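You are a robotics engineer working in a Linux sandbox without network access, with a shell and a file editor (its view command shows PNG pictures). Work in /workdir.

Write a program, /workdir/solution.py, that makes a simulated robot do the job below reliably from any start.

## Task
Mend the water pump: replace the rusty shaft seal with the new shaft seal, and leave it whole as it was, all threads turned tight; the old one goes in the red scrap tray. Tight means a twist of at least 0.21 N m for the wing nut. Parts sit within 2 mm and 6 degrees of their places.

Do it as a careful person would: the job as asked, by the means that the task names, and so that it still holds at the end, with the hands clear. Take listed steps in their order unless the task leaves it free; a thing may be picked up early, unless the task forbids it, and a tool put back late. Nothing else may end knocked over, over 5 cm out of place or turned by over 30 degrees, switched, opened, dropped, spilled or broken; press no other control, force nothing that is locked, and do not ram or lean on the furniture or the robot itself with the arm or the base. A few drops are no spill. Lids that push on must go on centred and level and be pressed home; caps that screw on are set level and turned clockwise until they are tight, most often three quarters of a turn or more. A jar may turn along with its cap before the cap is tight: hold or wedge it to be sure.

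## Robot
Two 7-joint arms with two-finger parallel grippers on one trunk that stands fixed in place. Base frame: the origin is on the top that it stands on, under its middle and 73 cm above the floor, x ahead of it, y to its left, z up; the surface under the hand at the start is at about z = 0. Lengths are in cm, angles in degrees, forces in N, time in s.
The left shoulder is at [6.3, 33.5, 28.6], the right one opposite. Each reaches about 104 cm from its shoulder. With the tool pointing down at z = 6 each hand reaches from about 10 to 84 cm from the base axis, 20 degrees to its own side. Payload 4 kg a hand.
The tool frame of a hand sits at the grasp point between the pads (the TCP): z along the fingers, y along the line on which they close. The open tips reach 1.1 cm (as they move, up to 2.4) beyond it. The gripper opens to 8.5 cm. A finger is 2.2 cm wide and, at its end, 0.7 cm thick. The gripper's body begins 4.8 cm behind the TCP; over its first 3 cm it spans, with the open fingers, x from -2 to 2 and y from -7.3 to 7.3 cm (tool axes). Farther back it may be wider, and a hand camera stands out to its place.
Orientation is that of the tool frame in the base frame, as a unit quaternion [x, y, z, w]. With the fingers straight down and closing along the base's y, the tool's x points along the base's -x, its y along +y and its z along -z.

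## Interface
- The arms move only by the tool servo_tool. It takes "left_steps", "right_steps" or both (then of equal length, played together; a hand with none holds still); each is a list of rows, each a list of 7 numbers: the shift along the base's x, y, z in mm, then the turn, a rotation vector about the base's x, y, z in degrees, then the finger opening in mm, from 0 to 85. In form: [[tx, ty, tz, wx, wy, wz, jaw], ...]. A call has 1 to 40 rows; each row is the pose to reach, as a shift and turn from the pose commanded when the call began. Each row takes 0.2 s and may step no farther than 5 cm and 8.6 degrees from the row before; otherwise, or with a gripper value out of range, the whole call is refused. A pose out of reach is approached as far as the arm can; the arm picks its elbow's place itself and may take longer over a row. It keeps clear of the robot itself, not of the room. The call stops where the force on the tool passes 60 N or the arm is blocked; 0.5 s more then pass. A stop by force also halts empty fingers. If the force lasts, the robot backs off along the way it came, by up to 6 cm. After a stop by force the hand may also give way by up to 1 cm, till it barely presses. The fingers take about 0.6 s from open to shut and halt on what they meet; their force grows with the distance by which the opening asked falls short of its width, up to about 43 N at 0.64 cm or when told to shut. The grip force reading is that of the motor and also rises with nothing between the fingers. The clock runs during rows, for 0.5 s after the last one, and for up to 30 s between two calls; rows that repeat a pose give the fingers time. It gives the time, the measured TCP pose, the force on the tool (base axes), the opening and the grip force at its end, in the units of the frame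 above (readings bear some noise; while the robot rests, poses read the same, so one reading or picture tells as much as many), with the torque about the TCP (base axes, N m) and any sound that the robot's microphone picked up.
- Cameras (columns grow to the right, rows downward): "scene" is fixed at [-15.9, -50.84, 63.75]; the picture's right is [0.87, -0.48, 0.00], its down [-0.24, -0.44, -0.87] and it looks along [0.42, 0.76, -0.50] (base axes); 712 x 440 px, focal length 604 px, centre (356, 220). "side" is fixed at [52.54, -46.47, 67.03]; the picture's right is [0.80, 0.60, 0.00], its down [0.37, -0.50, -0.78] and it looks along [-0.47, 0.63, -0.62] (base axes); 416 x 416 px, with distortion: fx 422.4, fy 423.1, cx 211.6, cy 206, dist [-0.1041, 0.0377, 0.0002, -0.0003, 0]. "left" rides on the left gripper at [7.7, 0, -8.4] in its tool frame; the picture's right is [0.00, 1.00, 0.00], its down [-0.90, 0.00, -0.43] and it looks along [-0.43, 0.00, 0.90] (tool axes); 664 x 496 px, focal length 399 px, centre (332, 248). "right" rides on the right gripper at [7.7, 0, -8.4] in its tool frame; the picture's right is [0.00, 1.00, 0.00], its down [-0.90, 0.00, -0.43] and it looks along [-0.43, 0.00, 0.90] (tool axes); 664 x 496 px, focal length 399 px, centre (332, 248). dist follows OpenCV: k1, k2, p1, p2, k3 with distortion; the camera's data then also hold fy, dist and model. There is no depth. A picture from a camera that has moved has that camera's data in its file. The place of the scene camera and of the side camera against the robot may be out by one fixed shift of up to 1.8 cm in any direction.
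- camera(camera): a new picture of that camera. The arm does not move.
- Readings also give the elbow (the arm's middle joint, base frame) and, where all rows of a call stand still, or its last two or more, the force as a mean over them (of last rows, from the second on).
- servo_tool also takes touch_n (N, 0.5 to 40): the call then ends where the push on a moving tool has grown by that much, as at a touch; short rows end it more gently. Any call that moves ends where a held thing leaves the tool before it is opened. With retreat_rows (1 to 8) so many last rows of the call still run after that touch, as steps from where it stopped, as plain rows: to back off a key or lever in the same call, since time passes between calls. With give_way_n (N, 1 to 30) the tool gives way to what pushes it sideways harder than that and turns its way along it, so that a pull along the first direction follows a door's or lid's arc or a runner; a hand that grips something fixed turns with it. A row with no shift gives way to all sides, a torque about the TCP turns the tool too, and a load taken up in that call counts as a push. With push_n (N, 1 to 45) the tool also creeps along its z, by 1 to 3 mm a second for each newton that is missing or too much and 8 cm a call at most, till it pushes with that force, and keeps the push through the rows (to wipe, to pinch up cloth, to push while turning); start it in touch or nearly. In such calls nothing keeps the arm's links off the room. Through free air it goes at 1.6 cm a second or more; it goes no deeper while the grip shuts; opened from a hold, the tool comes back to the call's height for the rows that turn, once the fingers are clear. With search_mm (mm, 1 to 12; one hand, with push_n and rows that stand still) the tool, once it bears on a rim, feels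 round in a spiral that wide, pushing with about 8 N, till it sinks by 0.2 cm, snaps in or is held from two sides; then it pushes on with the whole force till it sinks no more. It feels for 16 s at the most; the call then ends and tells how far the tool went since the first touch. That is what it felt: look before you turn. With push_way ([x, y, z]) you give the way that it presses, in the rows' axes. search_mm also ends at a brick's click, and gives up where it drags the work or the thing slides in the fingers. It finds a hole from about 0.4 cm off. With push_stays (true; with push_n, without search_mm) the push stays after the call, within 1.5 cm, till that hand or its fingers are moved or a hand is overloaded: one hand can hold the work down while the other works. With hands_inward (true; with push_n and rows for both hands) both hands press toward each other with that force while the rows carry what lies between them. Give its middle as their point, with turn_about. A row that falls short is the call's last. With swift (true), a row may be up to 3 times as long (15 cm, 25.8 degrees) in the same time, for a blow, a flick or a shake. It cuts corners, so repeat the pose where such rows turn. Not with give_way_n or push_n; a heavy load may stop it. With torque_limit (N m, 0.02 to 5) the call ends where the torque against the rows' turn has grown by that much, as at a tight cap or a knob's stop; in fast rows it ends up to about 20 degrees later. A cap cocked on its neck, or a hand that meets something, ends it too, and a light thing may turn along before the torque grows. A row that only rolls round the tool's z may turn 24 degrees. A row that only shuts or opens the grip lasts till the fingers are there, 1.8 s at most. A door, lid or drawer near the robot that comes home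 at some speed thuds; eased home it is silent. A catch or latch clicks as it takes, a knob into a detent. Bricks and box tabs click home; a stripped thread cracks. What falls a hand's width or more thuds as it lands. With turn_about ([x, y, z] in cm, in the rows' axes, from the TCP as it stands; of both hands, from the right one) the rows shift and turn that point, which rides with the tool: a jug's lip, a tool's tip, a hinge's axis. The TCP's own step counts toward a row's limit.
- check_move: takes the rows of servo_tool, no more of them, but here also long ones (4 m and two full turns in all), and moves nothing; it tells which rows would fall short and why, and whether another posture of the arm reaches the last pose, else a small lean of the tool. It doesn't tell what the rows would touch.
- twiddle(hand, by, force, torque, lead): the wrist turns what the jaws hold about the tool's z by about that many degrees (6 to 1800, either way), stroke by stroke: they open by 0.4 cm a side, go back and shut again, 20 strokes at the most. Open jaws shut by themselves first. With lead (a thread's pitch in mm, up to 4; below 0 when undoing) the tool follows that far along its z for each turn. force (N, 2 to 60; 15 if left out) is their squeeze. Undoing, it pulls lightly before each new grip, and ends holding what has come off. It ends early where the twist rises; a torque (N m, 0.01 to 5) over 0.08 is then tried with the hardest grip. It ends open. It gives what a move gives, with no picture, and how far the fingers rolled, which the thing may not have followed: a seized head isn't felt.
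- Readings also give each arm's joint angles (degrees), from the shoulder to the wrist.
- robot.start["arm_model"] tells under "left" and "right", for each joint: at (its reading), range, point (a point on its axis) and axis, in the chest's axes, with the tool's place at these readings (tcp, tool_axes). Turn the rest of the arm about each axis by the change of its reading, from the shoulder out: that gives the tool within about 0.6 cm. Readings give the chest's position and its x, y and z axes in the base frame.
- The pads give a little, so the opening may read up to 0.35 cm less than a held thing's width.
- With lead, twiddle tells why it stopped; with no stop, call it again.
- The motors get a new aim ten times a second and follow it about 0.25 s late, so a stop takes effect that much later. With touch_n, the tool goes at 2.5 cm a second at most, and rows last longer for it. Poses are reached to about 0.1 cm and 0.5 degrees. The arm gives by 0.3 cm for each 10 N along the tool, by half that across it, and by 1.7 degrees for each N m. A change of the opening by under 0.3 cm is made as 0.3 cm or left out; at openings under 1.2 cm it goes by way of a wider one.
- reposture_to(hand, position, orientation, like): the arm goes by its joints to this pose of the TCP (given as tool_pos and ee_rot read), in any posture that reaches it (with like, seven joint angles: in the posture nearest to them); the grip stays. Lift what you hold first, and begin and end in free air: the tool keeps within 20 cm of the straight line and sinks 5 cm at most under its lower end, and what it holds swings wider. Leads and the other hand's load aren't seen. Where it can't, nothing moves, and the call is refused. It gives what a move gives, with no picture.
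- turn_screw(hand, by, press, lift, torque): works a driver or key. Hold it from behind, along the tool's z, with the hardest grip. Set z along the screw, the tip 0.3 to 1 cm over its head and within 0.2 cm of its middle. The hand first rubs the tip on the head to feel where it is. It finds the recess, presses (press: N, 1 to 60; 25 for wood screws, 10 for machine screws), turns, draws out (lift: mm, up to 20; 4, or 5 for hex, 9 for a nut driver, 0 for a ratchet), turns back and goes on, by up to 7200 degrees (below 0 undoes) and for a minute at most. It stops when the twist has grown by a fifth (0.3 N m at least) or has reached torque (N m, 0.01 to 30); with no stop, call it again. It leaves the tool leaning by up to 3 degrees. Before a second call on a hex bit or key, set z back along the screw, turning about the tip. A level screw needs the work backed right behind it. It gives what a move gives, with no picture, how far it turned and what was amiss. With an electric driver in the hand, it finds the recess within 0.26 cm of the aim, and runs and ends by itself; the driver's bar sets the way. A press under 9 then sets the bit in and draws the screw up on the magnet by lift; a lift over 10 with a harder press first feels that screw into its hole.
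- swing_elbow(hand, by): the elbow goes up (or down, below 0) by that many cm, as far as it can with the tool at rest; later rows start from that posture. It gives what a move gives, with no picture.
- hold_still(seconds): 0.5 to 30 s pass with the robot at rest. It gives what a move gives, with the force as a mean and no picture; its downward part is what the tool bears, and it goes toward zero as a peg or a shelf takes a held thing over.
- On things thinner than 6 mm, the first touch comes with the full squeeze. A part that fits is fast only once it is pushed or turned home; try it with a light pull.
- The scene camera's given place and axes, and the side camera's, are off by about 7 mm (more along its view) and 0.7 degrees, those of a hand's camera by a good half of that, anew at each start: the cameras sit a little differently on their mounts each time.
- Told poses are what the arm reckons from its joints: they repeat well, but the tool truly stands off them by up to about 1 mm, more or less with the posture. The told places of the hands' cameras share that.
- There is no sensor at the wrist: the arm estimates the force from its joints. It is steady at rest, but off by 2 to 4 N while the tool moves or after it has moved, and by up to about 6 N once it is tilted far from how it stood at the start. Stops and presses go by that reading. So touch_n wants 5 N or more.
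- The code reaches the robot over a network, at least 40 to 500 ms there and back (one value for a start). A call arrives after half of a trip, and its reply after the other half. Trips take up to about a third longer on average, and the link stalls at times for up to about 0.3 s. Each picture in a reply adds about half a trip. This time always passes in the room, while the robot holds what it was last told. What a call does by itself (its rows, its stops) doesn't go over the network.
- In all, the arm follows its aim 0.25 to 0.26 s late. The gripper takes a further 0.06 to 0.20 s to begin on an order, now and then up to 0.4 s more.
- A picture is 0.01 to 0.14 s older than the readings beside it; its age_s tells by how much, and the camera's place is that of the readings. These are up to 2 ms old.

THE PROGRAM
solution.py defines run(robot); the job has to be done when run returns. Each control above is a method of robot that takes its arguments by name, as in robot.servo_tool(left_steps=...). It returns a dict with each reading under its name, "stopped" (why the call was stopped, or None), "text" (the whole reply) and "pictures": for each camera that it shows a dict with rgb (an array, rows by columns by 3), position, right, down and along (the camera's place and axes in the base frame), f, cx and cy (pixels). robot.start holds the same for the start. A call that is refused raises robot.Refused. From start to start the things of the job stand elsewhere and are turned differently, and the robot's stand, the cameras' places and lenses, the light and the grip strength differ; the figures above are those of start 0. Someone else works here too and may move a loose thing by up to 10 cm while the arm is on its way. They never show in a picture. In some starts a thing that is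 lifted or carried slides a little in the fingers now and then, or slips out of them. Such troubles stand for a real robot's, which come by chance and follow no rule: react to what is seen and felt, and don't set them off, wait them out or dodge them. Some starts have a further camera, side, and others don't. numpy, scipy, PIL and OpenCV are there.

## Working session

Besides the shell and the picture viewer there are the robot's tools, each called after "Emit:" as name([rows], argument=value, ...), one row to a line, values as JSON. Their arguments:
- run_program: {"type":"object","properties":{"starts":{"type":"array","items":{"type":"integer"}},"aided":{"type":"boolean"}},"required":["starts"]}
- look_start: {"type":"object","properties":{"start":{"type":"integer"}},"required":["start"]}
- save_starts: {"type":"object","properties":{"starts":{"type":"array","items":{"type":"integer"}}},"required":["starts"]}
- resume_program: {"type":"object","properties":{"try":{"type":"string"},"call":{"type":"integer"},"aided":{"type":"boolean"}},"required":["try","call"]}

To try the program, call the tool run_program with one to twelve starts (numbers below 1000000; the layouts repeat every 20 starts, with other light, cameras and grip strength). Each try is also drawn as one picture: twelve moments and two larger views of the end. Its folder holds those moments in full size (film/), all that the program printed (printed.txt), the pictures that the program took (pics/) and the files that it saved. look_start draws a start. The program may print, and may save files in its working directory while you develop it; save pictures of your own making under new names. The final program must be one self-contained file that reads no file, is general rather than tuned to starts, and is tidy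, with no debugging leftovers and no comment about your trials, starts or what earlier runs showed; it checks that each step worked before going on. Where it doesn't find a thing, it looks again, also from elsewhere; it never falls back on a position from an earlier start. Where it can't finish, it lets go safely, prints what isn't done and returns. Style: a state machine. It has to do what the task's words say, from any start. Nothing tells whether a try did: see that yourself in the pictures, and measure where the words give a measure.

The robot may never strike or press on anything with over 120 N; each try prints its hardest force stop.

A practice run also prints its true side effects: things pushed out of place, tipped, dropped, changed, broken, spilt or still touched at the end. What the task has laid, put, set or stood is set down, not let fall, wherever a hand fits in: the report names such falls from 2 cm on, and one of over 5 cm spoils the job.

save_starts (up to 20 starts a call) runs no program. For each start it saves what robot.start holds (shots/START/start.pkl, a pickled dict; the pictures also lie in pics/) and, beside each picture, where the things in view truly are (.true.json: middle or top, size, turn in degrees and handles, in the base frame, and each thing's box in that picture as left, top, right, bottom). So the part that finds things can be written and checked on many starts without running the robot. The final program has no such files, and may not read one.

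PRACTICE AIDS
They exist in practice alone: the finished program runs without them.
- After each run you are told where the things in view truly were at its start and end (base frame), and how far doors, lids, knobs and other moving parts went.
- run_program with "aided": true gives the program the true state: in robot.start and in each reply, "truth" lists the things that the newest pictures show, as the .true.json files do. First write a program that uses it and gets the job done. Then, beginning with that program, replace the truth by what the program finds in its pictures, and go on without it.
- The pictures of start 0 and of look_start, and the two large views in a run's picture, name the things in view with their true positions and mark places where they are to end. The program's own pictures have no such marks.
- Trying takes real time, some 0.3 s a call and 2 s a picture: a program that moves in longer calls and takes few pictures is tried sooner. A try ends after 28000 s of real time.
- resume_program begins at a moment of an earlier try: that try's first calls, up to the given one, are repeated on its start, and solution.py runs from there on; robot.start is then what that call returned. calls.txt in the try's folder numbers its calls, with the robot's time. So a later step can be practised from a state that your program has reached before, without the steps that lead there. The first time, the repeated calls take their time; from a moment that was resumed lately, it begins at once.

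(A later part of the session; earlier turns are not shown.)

Emit:
run_program(starts=[1,2,3,4,5,7,8,9,10,11,12,13], aided=true)

```text
start 1: the program ran to its end; ended at 52 s after 17 calls; force stops 0; side effects: none; picture: runs/015_start1/film.png
truly, at the start (base frame, cm): new shaft seal middle [31.9, 9.5, 0.8], turned 110.0 degrees; brass impeller middle [24.0, -7.0, 13.2], turned -90.0 degrees; pump cover middle [22.8, -7.0, 13.4], turned -90.0 degrees; wing nut middle [24.0, -1.4, 15.0], turned -90.0 degrees; wing nut middle [24.0, -12.6, 15.0], turned -90.0 degrees; red scrap tray top [14.5, 11.7, 0.4], turned -68.0 degrees; leaflet middle [51.2, -13.9, 13.3], turned -84.0 degrees
truly, at the end (base frame, cm): new shaft seal middle [31.9, 9.5, 0.8], turned 110.0 degrees; brass impeller middle [24.0, -7.0, 13.2], turned -90.0 degrees; pump cover middle [22.8, -7.0, 13.4], turned -90.0 degrees; wing nut middle [24.0, -1.4, 15.0], turned -90.0 degrees; wing nut middle [24.0, -12.6, 15.0], turned -90.0 degrees; red scrap tray top [14.5, 11.7, 0.4], turned -68.0 degrees; leaflet middle [51.2, -13.9, 13.3], turned -84.0 degrees; red scrap tray middle [14.5, 11.7, 1.5], turned -68.0 degrees
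y loose -> loose (13.52 9.60 0.40 y22.3 l0.0) s0.72 err [-0.98 -2.1   0.4 ] ty22 tl0
   pic5 review scrap tray loose -> loose (14.65 11.97 -0.00 y115.6 l0.0) s0.53 err [ 0.15  0.27 -0.  ] ty22 tl0
   calibrated left (24.00 -7.01 0.00 y0.1 l0.0) [-0.28  0.31 -0.32] [-0.03 -0.05  0.25] leaflet (42.13 -14.23 0.00 y5.3 l0.0)
[choose] #17 t52 cpu29 left None None (26.75 -3.47 24.50 y-115.7 l180.0) w8.50
[undo] #17 t52 cpu29 left first wing nut bench (26.75 -3.47 24.50 y-115.7 l180.0) w8.50
dev stop

start 2: the program ran to its end; ended at 51 s after 17 calls; force stops 0; side effects: none; picture: runs/015_start2/film.png
truly, at the start (base frame, cm): new shaft seal middle [12.9, -2.7, 0.8], turned 51.0 degrees; brass impeller middle [29.0, -12.0, 13.2], turned -90.0 degrees; pump cover middle [27.8, -12.0, 13.4], turned -90.0 degrees; wing nut middle [29.0, -6.4, 15.0], turned -90.0 degrees; wing nut middle [29.0, -17.6, 15.0], turned -90.0 degrees; red scrap tray top [32.6, 18.6, 0.4], turned -82.0 degrees; red scrap tray middle [32.6, 18.6, 1.5], turned -82.0 degrees; leaflet middle [54.3, -14.1, 13.3], turned -88.0 degrees
truly, at the end (base frame, cm): new shaft seal middle [12.9, -2.7, 0.8], turned 51.0 degrees; brass impeller middle [29.0, -12.0, 13.2], turned -90.0 degrees; pump cover middle [27.8, -12.0, 13.4], turned -90.0 degrees; wing nut middle [29.0, -6.4, 15.0], turned -90.0 degrees; wing nut middle [29.0, -17.6, 15.0], turned -90.0 degrees; red scrap tray top [32.6, 18.6, 0.4], turned -82.0 degrees; leaflet middle [54.3, -14.1, 13.3], turned -88.0 degrees; red scrap tray middle [32.6, 18.6, 1.5], turned -82.0 degrees
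 missing -> loose (12.86 -2.57 -0.00 y8.2 l0.0) s0.73 err [-0.04  0.13 -0.05] ty141 tl0
   pic5 review scrap tray loose -> loose (34.23 17.15 0.40 y8.6 l0.0) s0.70 err [ 1.63 -1.45  0.4 ] ty8 tl0
   calibrated left (28.99 -11.91 0.00 y0.2 l0.0) [-0.06 -0.17 -0.27] [ 0.18  0.28 -0.25] leaflet (45.54 -14.50 0.00 y1.9 l0.0)
[choose] #17 t51 cpu23 left None None (32.15 -9.12 24.50 y-113.5 l180.0) w8.51
[undo] #17 t51 cpu23 left first wing nut bench (32.15 -9.12 24.50 y-113.5 l180.0) w8.51
dev stop

start 3: the program ran to its end; ended at 45 s after 17 calls; force stops 0; side effects: none; picture: runs/015_start3/film.png
truly, at the start (base frame, cm): new shaft seal middle [23.5, -17.7, 0.8], turned 120.0 degrees; brass impeller middle [29.0, -2.0, 13.2], turned -90.0 degrees; pump cover middle [27.8, -2.0, 13.4], turned -90.0 degrees; wing nut middle [29.0, 3.6, 15.0], turned -90.0 degrees; wing nut middle [29.0, -7.6, 15.0], turned -90.0 degrees; red scrap tray top [23.9, 20.6, 0.4], turned -81.0 degrees; leaflet middle [56.3, -1.5, 13.3], turned -78.0 degrees
truly, at the end (base frame, cm): new shaft seal middle [23.5, -17.7, 0.8], turned 120.0 degrees; brass impeller middle [29.0, -2.0, 13.2], turned -90.0 degrees; pump cover middle [27.8, -2.0, 13.4], turned -90.0 degrees; wing nut middle [29.0, 3.6, 15.0], turned -90.0 degrees; wing nut middle [29.0, -7.6, 15.0], turned -90.0 degrees; red scrap tray top [23.9, 20.6, 0.4], turned -81.0 degrees; leaflet middle [56.3, -1.5, 13.3], turned -78.0 degrees; red scrap tray middle [23.9, 20.6, 1.5], turned -81.0 degrees
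 missing -> loose (23.96 20.53 0.00 y99.3 l0.0) s0.85 err [ 0.06 -0.07  0.  ] ty9 tl0
   pic5 review new seal missing -> loose (23.54 -17.74 -0.00 y0.0 l0.0) s0.79 err [ 0.04 -0.04 -0.05] ty-150 tl0
   calibrated left (29.06 -2.01 0.00 y0.0 l0.0) [-0.07 -0.03  0.2 ] [-0.59  0.12  0.04] leaflet (47.35 -3.57 0.00 y12.7 l0.0)
[choose] #17 t45 cpu23 left None None (31.46 0.88 24.50 y-107.0 l180.0) w8.53
[undo] #17 t45 cpu23 left first wing nut bench (31.46 0.88 24.50 y-107.0 l180.0) w8.53
dev stop

start 4: the program ran to its end; ended at 54 s after 17 calls; force stops 0; side effects: none; picture: runs/015_start4/film.png
truly, at the start (base frame, cm): new shaft seal middle [30.5, 4.0, 0.8], turned 51.0 degrees; brass impeller middle [24.0, -7.0, 13.2], turned -90.0 degrees; pump cover middle [22.8, -7.0, 13.4], turned -90.0 degrees; wing nut middle [24.0, -1.4, 15.0], turned -90.0 degrees; wing nut middle [24.0, -12.6, 15.0], turned -90.0 degrees; red scrap tray top [15.0, 10.2, 0.4], turned -150.0 degrees; leaflet middle [49.4, -10.0, 13.3], turned -83.0 degrees
truly, at the end (base frame, cm): new shaft seal middle [30.5, 4.0, 0.8], turned 51.0 degrees; brass impeller middle [24.0, -7.0, 13.2], turned -90.0 degrees; pump cover middle [22.8, -7.0, 13.4], turned -90.0 degrees; wing nut middle [24.0, -1.4, 15.0], turned -90.0 degrees; wing nut middle [24.0, -12.6, 15.0], turned -90.0 degrees; red scrap tray top [15.0, 10.2, 0.4], turned -150.0 degrees; leaflet middle [49.4, -10.0, 13.3], turned -83.0 degrees; red scrap tray middle [15.0, 10.2, 1.5], turned -150.0 degrees
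missing -> loose (14.97 10.23 0.00 y29.9 l0.0) s0.85 err [-0.03  0.03  0.  ] ty-60 tl0
   pic5 review new seal missing -> loose (30.38 4.01 -0.00 y0.0 l0.0) s0.77 err [-0.12  0.01 -0.05] ty141 tl0
   calibrated left (23.97 -6.99 0.00 y0.1 l0.0) [ 0.03 -0.05  0.06] [-0.08  0.11 -0.25] leaflet (39.86 -11.13 0.00 y6.5 l0.0)
[choose] #17 t54 cpu29 left None None (26.85 -4.20 24.50 y-116.1 l180.0) w8.53
[undo] #17 t54 cpu29 left first wing nut bench (26.85 -4.20 24.50 y-116.1 l180.0) w8.53
dev stop

start 5: the program ran to its end; ended at 55 s after 17 calls; force stops 0; side effects: none; picture: runs/015_start5/film.png
truly, at the start (base frame, cm): new shaft seal middle [29.1, -1.1, 0.8], turned 105.0 degrees; pump cover middle [22.8, -12.0, 13.4], turned -90.0 degrees; wing nut middle [24.0, -6.4, 15.0], turned -90.0 degrees; wing nut middle [24.0, -17.6, 15.0], turned -90.0 degrees; red scrap tray top [18.0, 16.9, 0.4], turned -92.0 degrees; leaflet middle [49.3, -1.2, 13.3], turned -81.0 degrees
truly, at the end (base frame, cm): new shaft seal middle [29.1, -1.1, 0.8], turned 105.0 degrees; brass impeller middle [24.0, -12.0, 13.2], turned -90.0 degrees; pump cover middle [22.8, -12.0, 13.4], turned -90.0 degrees; wing nut middle [24.0, -6.4, 15.0], turned -90.0 degrees; wing nut middle [24.0, -17.6, 15.0], turned -90.0 degrees; red scrap tray top [18.0, 16.9, 0.4], turned -92.0 degrees; leaflet middle [49.3, -1.2, 13.3], turned -81.0 degrees; red scrap tray middle [18.0, 16.9, 1.5], turned -92.0 degrees
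loose -> loose (16.39 15.16 0.40 y177.0 l0.0) s0.74 err [-1.61 -1.74  0.4 ] ty-2 tl0
   pic5 review scrap tray loose -> loose (18.38 17.00 -0.00 y82.5 l0.0) s0.68 err [ 0.38  0.1  -0.  ] ty-2 tl0
   calibrated left (23.99 -12.06 0.00 y-0.1 l0.0) [-0.04 -0.11 -0.03] [-0.   -0.31 -0.13] leaflet (40.03 -2.70 0.00 y8.8 l0.0)
[choose] #17 t54 cpu22 left None None (27.08 -8.79 24.50 y-118.6 l180.0) w8.52
[undo] #17 t54 cpu22 left first wing nut bench (27.08 -8.79 24.50 y-118.6 l180.0) w8.52
dev stop

start 7: the program ran to its end; ended at 61 s after 17 calls; force stops 0; side effects: none; picture: runs/015_start7/film.png
truly, at the start (base frame, cm): new shaft seal middle [4.0, -16.1, 0.8], turned 170.0 degrees; pump cover middle [17.8, -17.0, 13.4], turned -90.0 degrees; wing nut middle [19.0, -11.4, 15.0], turned -90.0 degrees; wing nut middle [19.0, -22.6, 15.0], turned -90.0 degrees; red scrap tray top [14.3, 13.0, 0.4], turned -112.0 degrees; leaflet middle [45.6, -19.4, 13.3], turned -78.0 degrees
truly, at the end (base frame, cm): new shaft seal middle [4.0, -16.1, 0.8], turned 170.0 degrees; brass impeller middle [19.0, -17.0, 13.2], turned -90.0 degrees; pump cover middle [17.8, -17.0, 13.4], turned -90.0 degrees; wing nut middle [19.0, -11.4, 15.0], turned -90.0 degrees; wing nut middle [19.0, -22.6, 15.0], turned -90.0 degrees; red scrap tray top [14.3, 13.0, 0.4], turned -112.0 degrees; leaflet middle [45.6, -19.4, 13.3], turned -78.0 degrees; red scrap tray middle [14.3, 13.0, 1.5], turned -112.0 degrees
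> loose (14.36 12.98 -0.00 y68.4 l0.0) s0.84 err [ 0.06 -0.02 -0.  ] ty-22 tl0
   pic5 review new seal missing -> loose (4.10 -16.04 -0.00 y-0.0 l0.0) s0.84 err [ 0.1   0.06 -0.05] ty-100 tl0
   calibrated left (19.03 -17.01 0.00 y-0.0 l0.0) [-0.03 -0.04 -0.16] [-0.15 -0.05  0.36] leaflet (36.70 -21.27 0.00 y10.3 l0.0)
[choose] #17 t60 cpu21 left None None (22.04 -14.46 24.50 y-126.6 l180.0) w8.52
[undo] #17 t60 cpu21 left first wing nut bench (22.04 -14.46 24.50 y-126.6 l180.0) w8.52
dev stop

start 8: the program ran to its end; ended at 51 s after 17 calls; force stops 0; side effects: none; picture: runs/015_start8/film.png
truly, at the start (base frame, cm): new shaft seal middle [27.0, 6.3, 0.8], turned -72.0 degrees; brass impeller middle [24.0, -7.0, 13.2], turned -90.0 degrees; pump cover middle [22.8, -7.0, 13.4], turned -90.0 degrees; wing nut middle [24.0, -1.4, 15.0], turned -90.0 degrees; wing nut middle [24.0, -12.6, 15.0], turned -90.0 degrees; red scrap tray top [12.5, 16.3, 0.4], turned 63.0 degrees; leaflet middle [44.9, 5.1, 13.3], turned -84.0 degrees
truly, at the end (base frame, cm): new shaft seal middle [27.0, 6.3, 0.8], turned -72.0 degrees; brass impeller middle [24.0, -7.0, 13.2], turned -90.0 degrees; pump cover middle [22.8, -7.0, 13.4], turned -90.0 degrees; wing nut middle [24.0, -1.4, 15.0], turned -90.0 degrees; wing nut middle [24.0, -12.6, 15.0], turned -90.0 degrees; red scrap tray top [12.5, 16.3, 0.4], turned 63.0 degrees; leaflet middle [44.9, 5.1, 13.3], turned -84.0 degrees; red scrap tray middle [12.5, 16.3, 1.5], turned 63.0 degrees
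ose -> missing (12.45 16.34 0.00 y62.9 l0.0) s0.25 err [-0.05  0.04  0.  ] ty153 tl0
   pic5 review scrap tray missing -> loose (12.19 16.46 -0.00 y63.1 l0.0) s0.70 err [-0.31  0.16 -0.  ] ty153 tl0
   calibrated left (23.99 -7.01 0.00 y0.1 l0.0) [-0.21  0.2  -0.3 ] [-0.12 -0.44  0.21] leaflet (36.08 4.90 0.00 y5.0 l0.0)
[choose] #17 t51 cpu23 left None None (26.89 -3.23 24.50 y-115.4 l180.0) w8.52
[undo] #17 t51 cpu23 left first wing nut bench (26.89 -3.23 24.50 y-115.4 l180.0) w8.52
dev stop

start 9: the program ran to its end; ended at 58 s after 17 calls; force stops 0; side effects: none; picture: runs/015_start9/film.png
truly, at the start (base frame, cm): new shaft seal middle [16.0, 10.6, 0.8], turned -54.0 degrees; brass impeller middle [29.0, -12.0, 13.2], turned -90.0 degrees; pump cover middle [27.8, -12.0, 13.4], turned -90.0 degrees; wing nut middle [29.0, -6.4, 15.0], turned -90.0 degrees; wing nut middle [29.0, -17.6, 15.0], turned -90.0 degrees; red scrap tray top [33.5, 8.7, 0.4], turned -54.0 degrees; leaflet middle [53.6, -13.0, 13.3], turned -89.0 degrees; red scrap tray middle [33.5, 8.7, 1.5], turned -54.0 degrees
truly, at the end (base frame, cm): new shaft seal middle [16.0, 10.6, 0.8], turned -54.0 degrees; brass impeller middle [29.0, -12.0, 13.2], turned -90.0 degrees; pump cover middle [27.8, -12.0, 13.4], turned -90.0 degrees; wing nut middle [29.0, -6.4, 15.0], turned -90.0 degrees; wing nut middle [29.0, -17.6, 15.0], turned -90.0 degrees; red scrap tray top [33.5, 8.7, 0.4], turned -54.0 degrees; leaflet middle [53.6, -13.0, 13.3], turned -89.0 degrees; red scrap tray middle [33.5, 8.7, 1.5], turned -54.0 degrees
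issing -> loose (33.35 8.79 -0.00 y126.3 l0.0) s0.81 err [-0.15  0.09 -0.  ] ty36 tl0
   pic5 review new seal missing -> loose (15.92 10.69 -0.00 y0.0 l0.0) s0.78 err [-0.08  0.09 -0.05] ty36 tl0
   calibrated left (28.98 -11.90 0.00 y0.2 l0.0) [ 0.24  0.24 -0.19] [ 0.11  0.23 -0.31] leaflet (44.48 -13.54 0.00 y0.3 l0.0)
[choose] #17 t57 cpu29 left None None (31.67 -9.35 24.50 y-114.1 l180.0) w8.52
[undo] #17 t57 cpu29 left first wing nut bench (31.67 -9.35 24.50 y-114.1 l180.0) w8.52
dev stop

start 10: the program ran to its end; ended at 52 s after 17 calls; force stops 0; side effects: none; picture: runs/015_start10/film.png
truly, at the start (base frame, cm): new shaft seal middle [33.6, 7.5, 0.8], turned 98.0 degrees; brass impeller middle [29.0, -7.0, 13.2], turned -90.0 degrees; pump cover middle [27.8, -7.0, 13.4], turned -90.0 degrees; wing nut middle [29.0, -1.4, 15.0], turned -90.0 degrees; wing nut middle [29.0, -12.6, 15.0], turned -90.0 degrees; red scrap tray top [14.0, 12.6, 0.4], turned 93.0 degrees; leaflet middle [51.9, 7.0, 13.3], turned -85.0 degrees
truly, at the end (base frame, cm): new shaft seal middle [33.6, 7.5, 0.8], turned 98.0 degrees; brass impeller middle [29.0, -7.0, 13.2], turned -90.0 degrees; pump cover middle [27.8, -7.0, 13.4], turned -90.0 degrees; wing nut middle [29.0, -1.4, 15.0], turned -90.0 degrees; wing nut middle [29.0, -12.6, 15.0], turned -90.0 degrees; red scrap tray top [14.0, 12.6, 0.4], turned 93.0 degrees; leaflet middle [51.9, 7.0, 13.3], turned -85.0 degrees; red scrap tray middle [14.0, 12.6, 1.5], turned 93.0 degrees
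issing -> loose (13.97 12.55 -0.00 y93.6 l0.0) s0.83 err [-0.03 -0.05 -0.  ] ty-177 tl0
   pic5 review new seal missing -> loose (33.58 7.47 -0.00 y0.0 l0.0) s0.78 err [-0.02 -0.03 -0.05] ty-172 tl0
   calibrated left (28.99 -7.02 0.00 y0.0 l0.0) [-0.38 -0.61  0.2 ] [-0.12  0.29 -0.05] leaflet (43.00 6.13 0.00 y4.9 l0.0)
[choose] #17 t52 cpu26 left None None (32.54 -4.10 24.50 y-109.8 l180.0) w8.51
[undo] #17 t52 cpu26 left first wing nut bench (32.54 -4.10 24.50 y-109.8 l180.0) w8.51
dev stop

start 11: the program ran to its end; ended at 69 s after 17 calls; force stops 0; side effects: none; picture: runs/015_start11/film.png
truly, at the start (base frame, cm): new shaft seal middle [27.2, -27.0, 0.8], turned 45.0 degrees; brass impeller middle [29.0, -12.0, 13.2], turned -90.0 degrees; pump cover middle [27.8, -12.0, 13.4], turned -90.0 degrees; wing nut middle [29.0, -6.4, 15.0], turned -90.0 degrees; wing nut middle [29.0, -17.6, 15.0], turned -90.0 degrees; red scrap tray top [16.6, 11.6, 0.4], turned -82.0 degrees; leaflet middle [56.8, -12.8, 13.3], turned -100.0 degrees
truly, at the end (base frame, cm): new shaft seal middle [27.2, -27.0, 0.8], turned 45.0 degrees; brass impeller middle [29.0, -12.0, 13.2], turned -90.0 degrees; pump cover middle [27.8, -12.0, 13.4], turned -90.0 degrees; wing nut middle [29.0, -6.4, 15.0], turned -90.0 degrees; wing nut middle [29.0, -17.6, 15.0], turned -90.0 degrees; red scrap tray top [16.6, 11.6, 0.4], turned -82.0 degrees; leaflet middle [56.8, -12.8, 13.3], turned -100.0 degrees; red scrap tray middle [16.6, 11.6, 1.5], turned -82.0 degrees
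ray loose -> loose (15.35 9.54 0.40 y8.2 l0.0) s0.78 err [-1.25 -2.06  0.4 ] ty8 tl0
   pic5 review scrap tray loose -> loose (16.77 11.27 0.40 y98.4 l0.0) s0.67 err [ 0.17 -0.33  0.4 ] ty8 tl0
   calibrated left (29.05 -11.95 0.00 y0.0 l0.0) [-0.01  0.12 -0.73] [ 0.43 -0.22  0.29] leaflet (47.37 -10.68 0.00 y-10.3 l0.0)
[choose] #17 t68 cpu29 left None None (32.56 -8.33 24.50 y-112.6 l180.0) w8.53
[undo] #17 t68 cpu29 left first wing nut bench (32.56 -8.33 24.50 y-112.6 l180.0) w8.53
dev stop

start 12: the program ran to its end; ended at 64 s after 17 calls; force stops 0; side effects: none; picture: runs/015_start12/film.png
truly, at the start (base frame, cm): new shaft seal middle [33.1, -28.4, 0.8], turned -3.0 degrees; pump cover middle [22.8, -17.0, 13.4], turned -90.0 degrees; wing nut middle [24.0, -11.4, 15.0], turned -90.0 degrees; wing nut middle [24.0, -22.6, 15.0], turned -90.0 degrees; red scrap tray top [23.8, 4.1, 0.4], turned -169.0 degrees; leaflet middle [51.8, -24.6, 13.3], turned -101.0 degrees
truly, at the end (base frame, cm): new shaft seal middle [33.1, -28.4, 0.8], turned -3.0 degrees; brass impeller middle [24.0, -17.0, 13.2], turned -90.0 degrees; pump cover middle [22.8, -17.0, 13.4], turned -90.0 degrees; wing nut middle [24.0, -11.4, 15.0], turned -90.0 degrees; wing nut middle [24.0, -22.6, 15.0], turned -90.0 degrees; red scrap tray top [23.8, 4.1, 0.4], turned -169.0 degrees; red scrap tray middle [23.8, 4.1, 1.5], turned -169.0 degrees; leaflet middle [51.8, -24.6, 13.3], turned -101.0 degrees
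ng -> loose (23.75 4.16 0.00 y11.4 l0.0) s0.81 err [-0.05  0.06  0.  ] ty-79 tl0
   pic5 review new seal missing -> loose (33.05 -28.34 -0.00 y0.0 l0.0) s0.83 err [-0.05  0.06 -0.05] ty87 tl0
   calibrated left (24.01 -17.01 0.00 y0.0 l0.0) [-0.03 -0.02  0.73] [ 0.07 -0.38 -0.05] leaflet (41.88 -22.69 0.00 y-11.1 l0.0)
[choose] #17 t64 cpu24 left None None (26.39 -13.87 24.50 y-121.8 l180.0) w8.51
[undo] #17 t64 cpu24 left first wing nut bench (26.39 -13.87 24.50 y-121.8 l180.0) w8.51
dev stop

start 13: the program ran to its end; ended at 67 s after 17 calls; force stops 0; side effects: none; picture: runs/015_start13/film.png
truly, at the start (base frame, cm): new shaft seal middle [25.2, -25.6, 0.8], turned 52.0 degrees; pump cover middle [22.8, -12.0, 13.4], turned -90.0 degrees; wing nut middle [24.0, -6.4, 15.0], turned -90.0 degrees; wing nut middle [24.0, -17.6, 15.0], turned -90.0 degrees; red scrap tray top [20.8, 6.7, 0.4], turned 83.0 degrees; leaflet middle [50.7, -20.5, 13.3], turned -76.0 degrees
truly, at the end (base frame, cm): new shaft seal middle [25.2, -25.6, 0.8], turned 52.0 degrees; brass impeller middle [24.0, -12.0, 13.2], turned -90.0 degrees; pump cover middle [22.8, -12.0, 13.4], turned -90.0 degrees; wing nut middle [24.0, -6.4, 15.0], turned -90.0 degrees; wing nut middle [24.0, -17.6, 15.0], turned -90.0 degrees; red scrap tray top [20.8, 6.7, 0.4], turned 83.0 degrees; red scrap tray middle [20.8, 6.7, 1.5], turned 83.0 degrees; leaflet middle [50.7, -20.5, 13.3], turned -76.0 degrees
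ssing -> loose (20.69 6.74 -0.00 y82.6 l0.0) s0.83 err [-0.11  0.04 -0.  ] ty173 tl0
   pic5 review new seal missing -> loose (25.09 -25.46 -0.00 y6.0 l0.0) s0.79 err [-0.11  0.14 -0.05] ty142 tl0
   calibrated left (23.91 -11.94 0.00 y-0.0 l0.0) [-0.05  0.26 -0.51] [0.07 0.21 0.13] leaflet (41.44 -22.01 0.00 y14.0 l0.0)
[choose] #17 t66 cpu22 left None None (26.79 -8.95 24.50 y-119.0 l180.0) w8.51
[undo] #17 t66 cpu22 left first wing nut bench (26.79 -8.95 24.50 y-119.0 l180.0) w8.51
dev stop
```

```bash
cd /workdir; for d in runs/015_*; do echo $d; grep -v '^\[' $d/printed.txt | grep . | grep -v 'dev stop' | cut -c1-150; done
```

```text
runs/015_start1
   pic5 review scrap tray missing -> loose (14.56 11.74 -0.00 y113.3 l0.0) s0.83 err [ 0.07  0.04 -0.  ] ty22 tl0
   pic5 review new seal missing -> loose (31.82 9.55 -0.00 y-0.0 l0.0) s0.77 err [-0.08  0.05 -0.05] ty-160 tl0
   pic5 review scrap tray loose -> loose (13.52 9.60 0.40 y22.3 l0.0) s0.72 err [-0.98 -2.1   0.4 ] ty22 tl0
   pic5 review scrap tray loose -> loose (14.65 11.97 -0.00 y115.6 l0.0) s0.53 err [ 0.15  0.27 -0.  ] ty22 tl0
   calibrated left (24.00 -7.01 0.00 y0.1 l0.0) [-0.28  0.31 -0.32] [-0.03 -0.05  0.25] leaflet (42.13 -14.23 0.00 y5.3 l0.0)
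runs/015_start10
   pic5 review scrap tray missing -> loose (13.97 12.55 -0.00 y93.6 l0.0) s0.83 err [-0.03 -0.05 -0.  ] ty-177 tl0
   pic5 review new seal missing -> loose (33.58 7.47 -0.00 y0.0 l0.0) s0.78 err [-0.02 -0.03 -0.05] ty-172 tl0
   calibrated left (28.99 -7.02 0.00 y0.0 l0.0) [-0.38 -0.61  0.2 ] [-0.12  0.29 -0.05] leaflet (43.00 6.13 0.00 y4.9 l0.0)
runs/015_start11
   pic5 review scrap tray missing -> loose (16.64 11.66 -0.00 y98.2 l0.0) s0.85 err [ 0.04  0.06 -0.  ] ty8 tl0
   pic5 review new seal missing -> loose (27.28 -26.94 -0.00 y-0.0 l0.0) s0.80 err [ 0.08  0.06 -0.05] ty135 tl0
   pic5 review scrap tray loose -> loose (15.35 9.54 0.40 y8.2 l0.0) s0.78 err [-1.25 -2.06  0.4 ] ty8 tl0
   pic5 review scrap tray loose -> loose (16.77 11.27 0.40 y98.4 l0.0) s0.67 err [ 0.17 -0.33  0.4 ] ty8 tl0
   calibrated left (29.05 -11.95 0.00 y0.0 l0.0) [-0.01  0.12 -0.73] [ 0.43 -0.22  0.29] leaflet (47.37 -10.68 0.00 y-10.3 l0.0)
runs/015_start12
   pic5 review scrap tray missing -> loose (23.75 4.16 0.00 y11.4 l0.0) s0.81 err [-0.05  0.06  0.  ] ty-79 tl0
   pic5 review new seal missing -> loose (33.05 -28.34 -0.00 y0.0 l0.0) s0.83 err [-0.05  0.06 -0.05] ty87 tl0
   calibrated left (24.01 -17.01 0.00 y0.0 l0.0) [-0.03 -0.02  0.73] [ 0.07 -0.38 -0.05] leaflet (41.88 -22.69 0.00 y-11.1 l0.0)
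runs/015_start13
   pic5 review scrap tray missing -> loose (20.69 6.74 -0.00 y82.6 l0.0) s0.83 err [-0.11  0.04 -0.  ] ty173 tl0
   pic5 review new seal missing -> loose (25.09 -25.46 -0.00 y6.0 l0.0) s0.79 err [-0.11  0.14 -0.05] ty142 tl0
   calibrated left (23.91 -11.94 0.00 y-0.0 l0.0) [-0.05  0.26 -0.51] [0.07 0.21 0.13] leaflet (41.44 -22.01 0.00 y14.0 l0.0)
runs/015_start2
   pic5 review scrap tray missing -> loose (32.46 18.72 -0.00 y98.0 l0.0) s0.80 err [-0.14  0.12 -0.  ] ty8 tl0
   pic5 review new seal missing -> loose (12.86 -2.57 -0.00 y8.2 l0.0) s0.73 err [-0.04  0.13 -0.05] ty141 tl0
   pic5 review scrap tray loose -> loose (34.23 17.15 0.40 y8.6 l0.0) s0.70 err [ 1.63 -1.45  0.4 ] ty8 tl0
   calibrated left (28.99 -11.91 0.00 y0.2 l0.0) [-0.06 -0.17 -0.27] [ 0.18  0.28 -0.25] leaflet (45.54 -14.50 0.00 y1.9 l0.0)
runs/015_start3
   pic5 review scrap tray missing -> loose (23.96 20.53 0.00 y99.3 l0.0) s0.85 err [ 0.06 -0.07  0.  ] ty9 tl0
   pic5 review new seal missing -> loose (23.54 -17.74 -0.00 y0.0 l0.0) s0.79 err [ 0.04 -0.04 -0.05] ty-150 tl0
   calibrated left (29.06 -2.01 0.00 y0.0 l0.0) [-0.07 -0.03  0.2 ] [-0.59  0.12  0.04] leaflet (47.35 -3.57 0.00 y12.7 l0.0)
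runs/015_start4
   pic5 review scrap tray missing -> loose (14.97 10.23 0.00 y29.9 l0.0) s0.85 err [-0.03  0.03  0.  ] ty-60 tl0
   pic5 review new seal missing -> loose (30.38 4.01 -0.00 y0.0 l0.0) s0.77 err [-0.12  0.01 -0.05] ty141 tl0
   calibrated left (23.97 -6.99 0.00 y0.1 l0.0) [ 0.03 -0.05  0.06] [-0.08  0.11 -0.25] leaflet (39.86 -11.13 0.00 y6.5 l0.0)
runs/015_start5
   pic5 review scrap tray missing -> loose (18.08 16.85 -0.00 y87.9 l0.0) s0.85 err [ 0.08 -0.05 -0.  ] ty-2 tl0
   pic5 review new seal missing -> loose (29.16 -1.20 -0.00 y0.0 l0.0) s0.76 err [ 0.06 -0.1  -0.05] ty-165 tl0
   pic5 review scrap tray loose -> loose (16.39 15.16 0.40 y177.0 l0.0) s0.74 err [-1.61 -1.74  0.4 ] ty-2 tl0
   pic5 review scrap tray loose -> loose (18.38 17.00 -0.00 y82.5 l0.0) s0.68 err [ 0.38  0.1  -0.  ] ty-2 tl0
   calibrated left (23.99 -12.06 0.00 y-0.1 l0.0) [-0.04 -0.11 -0.03] [-0.   -0.31 -0.13] leaflet (40.03 -2.70 0.00 y8.8 l0.0)
runs/015_start7
   pic5 review scrap tray missing -> loose (14.36 12.98 -0.00 y68.4 l0.0) s0.84 err [ 0.06 -0.02 -0.  ] ty-22 tl0
   pic5 review new seal missing -> loose (4.10 -16.04 -0.00 y-0.0 l0.0) s0.84 err [ 0.1   0.06 -0.05] ty-100 tl0
   calibrated left (19.03 -17.01 0.00 y-0.0 l0.0) [-0.03 -0.04 -0.16] [-0.15 -0.05  0.36] leaflet (36.70 -21.27 0.00 y10.3 l0.0)
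runs/015_start8
   pic5 review scrap tray missing -> loose (12.45 16.34 0.00 y62.9 l0.0) s0.82 err [-0.05  0.04  0.  ] ty153 tl0
   pic5 review new seal missing -> loose (26.97 6.35 -0.00 y0.0 l0.0) s0.77 err [-0.03  0.05 -0.05] ty18 tl0
   pic5 review scrap tray loose -> missing (12.45 16.34 0.00 y62.9 l0.0) s0.25 err [-0.05  0.04  0.  ] ty153 tl0
   pic5 review scrap tray missing -> loose (12.19 16.46 -0.00 y63.1 l0.0) s0.70 err [-0.31  0.16 -0.  ] ty153 tl0
   calibrated left (23.99 -7.01 0.00 y0.1 l0.0) [-0.21  0.2  -0.3 ] [-0.12 -0.44  0.21] leaflet (36.08 4.90 0.00 y5.0 l0.0)
runs/015_start9
   pic5 review scrap tray missing -> loose (33.35 8.79 -0.00 y126.3 l0.0) s0.81 err [-0.15  0.09 -0.  ] ty36 tl0
   pic5 review new seal missing -> loose (15.92 10.69 -0.00 y0.0 l0.0) s0.78 err [-0.08  0.09 -0.05] ty36 tl0
   calibrated left (28.98 -11.90 0.00 y0.2 l0.0) [ 0.24  0.24 -0.19] [ 0.11  0.23 -0.31] leaflet (44.48 -13.54 0.00 y0.3 l0.0)
```

```bash
cd /workdir && wc -l src/*.py && cat src/a_geom.py src/b_shapes.py
```

```text
  198 src/a_geom.py
   84 src/b_shapes.py
  313 src/c_view.py
  156 src/d_arm.py
  155 src/e_scene.py
  122 src/f_plan.py
  451 src/g_job.py
 1479 total
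"""Mends the water pump: nuts, cover and impeller off, seals changed, all put back and tightened.

The hand cameras find each thing by fitting a model of its shape to their pictures.
A state machine (Job) takes each next step from what is then on the pump.
Lengths are in cm, angles in degrees and forces in N, all in the base frame unless said otherwise.
"""

from collections import Counter

import cv2
import numpy as np
from scipy.optimize import minimize
from scipy.spatial.transform import Rotation


# ------------------------------------------------------------------ geometry

UP = np.array([0.0, 0.0, 1.0])


def turn(axis, degrees):
    """Rotation matrix about 'x', 'y' or 'z'."""
    c, s = np.cos(np.radians(degrees)), np.sin(np.radians(degrees))
    i = "xyz".index(axis)
    j, k = (i + 1) % 3, (i + 2) % 3
    m = np.eye(3)
    m[j, j], m[j, k], m[k, j], m[k, k] = c, -s, s, c
    return m


def spin(vector):
    """Rotation matrix of a rotation vector in degrees."""
    return Rotation.from_rotvec(vector, degrees=True).as_matrix()


def spin_of(matrix):
    """Rotation vector, in degrees, of a rotation matrix."""
    return Rotation.from_matrix(matrix).as_rotvec(degrees=True)


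def heading(vector):
    return float(np.degrees(np.arctan2(vector[1], vector[0])))


def wrap(angle, period=360.0):
    return (angle + period / 2) % period - period / 2


def unit(vectors):
    return vectors / (np.linalg.norm(vectors, axis=-1, keepdims=True) + 1e-12)


def apart(a, b):
    """Distance between two points as seen from above."""
    return float(np.hypot(a[0] - b[0], a[1] - b[1]))


class Pose:
    """A rigid frame: origin t and axes R (as columns)."""

    def __init__(self, t=(0, 0, 0), R=None):
        self.t = np.array(t, float)
        self.R = np.eye(3) if R is None else R

    def __call__(self, points):
        return np.asarray(points, float) @ self.R.T + self.t

    def __matmul__(self, other):
        return Pose(self(other.t), self.R @ other.R)

    def inverse(self):
        return Pose(-self.t @ self.R, self.R.T)

    def local(self, points):
        return (np.asarray(points, float) - self.t) @ self.R

    def shifted(self, shift):
        return Pose(self.t + shift, self.R)

    def raised(self, height):
        return self.shifted(UP * height)

    def at_height(self, z):
        return self.raised(z - self.t[2])

    def turned(self, degrees):
        """The same frame, turned about the vertical through its origin."""
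        return Pose(self.t, turn("z", degrees) @ self.R)

    @property
    def yaw(self):
        return heading(self.R[:, 1]) - 90.0

    @property
    def lean(self):
        return float(np.degrees(np.arccos(np.clip(self.R[2, 2], -1, 1))))


def upright(x, y, z=0.0, yaw=0.0):
    return Pose((x, y, z), turn("z", yaw))


class Solid:
    """A circle (given by its radius) or an anticlockwise convex polygon,
    drawn out along the z axis of its frame from low to high."""

    def __init__(self, section, low, high, frame=None, bore=0.0, tint=None, traced=True):
        self.section, self.low, self.high, self.bore = section, low, high, bore
        self.frame = frame or Pose()
        self.tint, self.traced = tint, traced
        self.radius = section if np.isscalar(section) else None
        if self.radius:
            rims = [self._circle(r) for r in (self.radius, bore) if r]
            outline = rims[0][0]
        else:
            outline = np.array(section, float)
            sides = np.roll(outline, -1, 0) - outline
            self.normals = unit(sides[:, ::-1] * [1, -1])
            self.offsets = (self.normals * outline).sum(1)
            rims = [self._line(*pair) for pair in zip(outline, sides)]
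        points, tangents = (np.vstack(column) for column in zip(*rims))
        self.corners = self.frame(self._at_both_ends(outline))
        self.points = self.frame(self._at_both_ends(points))
        self.tangents = np.tile(tangents, (2, 1)) @ self.frame.R[:, :2].T

    @staticmethod
    def _circle(radius):
        a = np.linspace(0, 2 * np.pi, int(10 + 20 * radius ** 0.8), endpoint=False)
        return radius * np.c_[np.cos(a), np.sin(a)], np.c_[-np.sin(a), np.cos(a)]

    @staticmethod
    def _line(start, side):
        n = int(1 + 5 * np.sqrt(np.linalg.norm(side)))
        return start + np.outer((np.arange(n) + 0.5) / n, side), np.tile(unit(side), (n, 1))

    def _at_both_ends(self, flat):
        return np.vstack([np.c_[flat, np.full(len(flat), z)] for z in (self.low, self.high)])

    def moved(self, pose):
        return Solid(self.section, self.low, self.high, pose @ self.frame,
                     self.bore, self.tint, self.traced)

    def distance(self, points):
        """Roughly the distance to the surface; below zero inside."""
        p = self.frame.local(points)
        if self.radius:
            r = np.hypot(p[..., 0], p[..., 1])
            side = np.maximum(r - self.radius, self.bore - r) if self.bore else r - self.radius
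        else:
            side = (p[..., :2] @ self.normals.T - self.offsets).max(-1)
        end = np.maximum(self.low - p[..., 2], p[..., 2] - self.high)
        outside = np.hypot(np.maximum(side, 0), np.maximum(end, 0))
        return outside + np.minimum(np.maximum(side, end), 0)


class Shape:
    """A thing made of solids. A body is a shape together with its pose."""

    def __init__(self, *solids):
        self.solids = solids
        traced = [s for s in solids if s.traced] or solids
        self.points = np.vstack([s.points for s in traced])
        self.tangents = np.vstack([s.tangents for s in traced])
        self.corners = np.vstack([s.corners for s in solids])
        self.low, self.high = self.corners.min(0), self.corners.max(0)


def box(x0, x1, y0, y1):
    return [(x0, y0), (x1, y0), (x1, y1), (x0, y1)]


def bar(start, end, width):
    """The rectangle of that width along a line."""
    start, end = np.array(start), np.array(end)
    side = unit(end - start)[::-1] * [1, -1] * width / 2
    return [start + side, end + side, end - side, start - side]


def distance_to(bodies, points, limit):
    """Distance of each point to the nearest of the bodies, up to a limit."""
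    nearest = np.full(points.shape[:-1], float(limit))
    for shape, pose in bodies:
        p = pose.local(points)
        close = ((p > shape.low - limit) & (p < shape.high + limit)).all(-1)
        if close.any():
            p = p[close]
            nearest[close] = np.min([nearest[close]] + [s.distance(p) for s in shape.solids], 0)
    return nearest


def line(start, end, step, twist=8.0):
    """Poses from start (left out) to end, no more than step and twist apart."""
    shift, rotation = end.t - start.t, spin_of(end.R @ start.R.T)
    n = int(max(np.linalg.norm(shift) / step, np.linalg.norm(rotation) / twist)) + 1
    return [Pose(start.t + shift * k / n, spin(rotation * k / n) @ start.R)
            for k in range(1, n + 1)]


# ------------------------------------------------------- shapes of the things
# The pump's frame: z along the shaft, the studs on y, the outlet toward -x.
# A part's frame lies in the middle of its foot and is turned like the pump's.

ALONG_X = np.array([[0.0, 0, 1], [1, 0, 0], [0, 1, 0]])
STUDS = (-5.6, 5.6)
STUD_TOP, SHAFT_TOP = 15.8, 14.0
SEAL_SEAT, IMPELLER_SEAT, COVER_SEAT, NUT_SEAT = 10.7, 12.2, 10.4, 14.1
PLATE_TOP, TRAY_FLOOR = 0.6, 0.4
WING = [(0.82, 0.12), (1.6, 1.1), (1.45, 1.9), (1.03, 1.9), (0.48, 0.8)]
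VANE = [(1.0, 0.55), (1.1, 1.35), (0.9, 2.1), (0.42, 2.8)]

PLATE = Solid(box(-7, 7, -7, 7), 0, PLATE_TOP)
PUMP = Shape(
    PLATE,
    *[Solid(0.47, 1.12, 1.13, Pose((x, y, 0))) for x in (-5.8, 5.8) for y in (-5.8, 5.8)],
    Solid(5.2, PLATE_TOP, 7.8, traced=False),
    Solid(4.7, 2.0, 7.8, tint="green", traced=False),
    Solid(box(-7.6, -3, -2.7, 2.7), 2, 6.5, traced=False),
    Solid(4.2, 7.8, 9.6, tint="green", traced=False),
    Solid(4.4, 9.6, COVER_SEAT, tint="green"),
    Solid(box(-1.1, 1.1, -6.6, 6.6), 9.5, COVER_SEAT + 0.05, tint="green", traced=False),
    Solid(3.52, COVER_SEAT, SEAL_SEAT),
    Solid(0.5, SEAL_SEAT, SHAFT_TOP - 0.15, traced=False),
    Solid(0.41, SHAFT_TOP - 1, SHAFT_TOP),
    *[Solid(0.3, COVER_SEAT, STUD_TOP - 0.2, Pose((0, y, 0)), traced=False) for y in STUDS],
    *[Solid(0.2, STUD_TOP - 1, STUD_TOP, Pose((0, y, 0))) for y in STUDS])
COVER = Shape(
    Solid(4.2, 0, 3.3, tint="green"),
    Solid(4.0, 3.0, 3.78, tint="green"),
    Solid(1.7, 3.7, 5.8, tint="green", traced=False),
    Solid(1.61, 5.99, 6.0, bore=1.23),
    Solid(1.18, -6.6, -3, Pose((0, 0, 1.7), ALONG_X), tint="green"),
    Solid(box(-0.3, 0.3, -5, 5), 0, 3, tint="green", traced=False),
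    *[Solid(0.84, 0, 3.7, Pose((0, y, 0)), bore=0.36, tint="green") for y in STUDS])
NUT = Shape(
    Solid(0.75, 0, 0.93, bore=0.33, tint="brass"),
    *[Solid(WING, -0.16, 0.16, Pose(R=turn("z", a) @ ALONG_X), tint="brass") for a in (0, 180)])
IMPELLER = Shape(
    Solid(2.9, 0, 0.25, bore=0.55, tint="brass"),
    Solid(1.1, 0.1, 1.9, bore=0.55, tint="brass"),
    *[Solid(bar(VANE[i], VANE[i + 1], 0.15), 0.25, 0.9 - 0.08 * i, Pose(R=turn("z", a)), tint="brass")
      for i in range(3) for a in range(0, 360, 60)])
NEW_SEAL = Shape(Solid(1.29, 0, 1.5, bore=0.55, tint="black"))
OLD_SEAL = Shape(Solid(1.29, 0, 1.5, bore=0.55, tint="rust"))
WHOLE_PUMP = Shape(*PUMP.solids,
                   *[s.moved(Pose(UP * COVER_SEAT)) for s in COVER.solids],
                   *[s.moved(Pose((0, y, NUT_SEAT))) for s in NUT.solids for y in STUDS])
TRAY = Shape(Solid(box(-6.3, 6.3, -4.8, 4.8), 0, TRAY_FLOOR, tint="red", traced=False),
             *[Solid(box(x - 0.15, x + 0.15, -4.7, 4.7), 0, 3, tint="red") for x in (-6.35, 6.35)],
             *[Solid(box(-6.2, 6.2, y - 0.15, y + 0.15), 0, 3, tint="red") for y in (-4.85, 4.85)])
LEAFLET = Shape(Solid(box(-0.05, 0, -21, 21), 0, 29.7, Pose(R=turn("y", 27)), tint="white"),
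                Solid([(0.2, 0), (19.3, 0), (13.4, 26)], -20.9, 20.9, Pose(R=turn("x", 90)), traced=False))


class Kind:
    """How a kind of thing looks and where the fingers take it.

    middle:   height of its middle over its foot
    blob:     radius of its patch of colour, seen from above
    period:   the turn after which it looks the same again (0 if it is round)
    width:    how wide it is between the pads
    pinch:    height over its foot at which the pads close on it
    tips:     height over its foot down to which the finger tips go
    """

    def __init__(self, shape, tint, middle, blob, period, width=0.0, pinch=0.0, tips=0.0):
        self.shape, self.tint, self.middle, self.blob = shape, tint, UP * middle, blob
        self.period, self.width, self.pinch, self.tips = period, width, pinch, tips
        self.radius = np.hypot(*shape.corners.T[:2]).max()
        self.rests = [Pose()]


KINDS = {
    "pump": Kind(WHOLE_PUMP, "green", 12.0, 4.6, 360),
    "nut": Kind(NUT, "brass", 0.8, 0.9, 180, width=3.2, pinch=1.1, tips=0.3),
    "cover": Kind(COVER, "green", 3.0, 4.2, 360, width=3.4, pinch=5.1, tips=4.2),
    "impeller": Kind(IMPELLER, "brass", 0.6, 2.9, 60, width=2.2, pinch=1.5, tips=1.0),
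    "old seal": Kind(OLD_SEAL, "rust", 0.75, 1.3, 0, width=2.6, pinch=0.8, tips=0.25),
    "new seal": Kind(NEW_SEAL, "black", 0.75, 1.3, 0, width=2.55, pinch=0.8, tips=0.25),
    "tray": Kind(TRAY, "red", 1.5, 5.5, 180),
}
```

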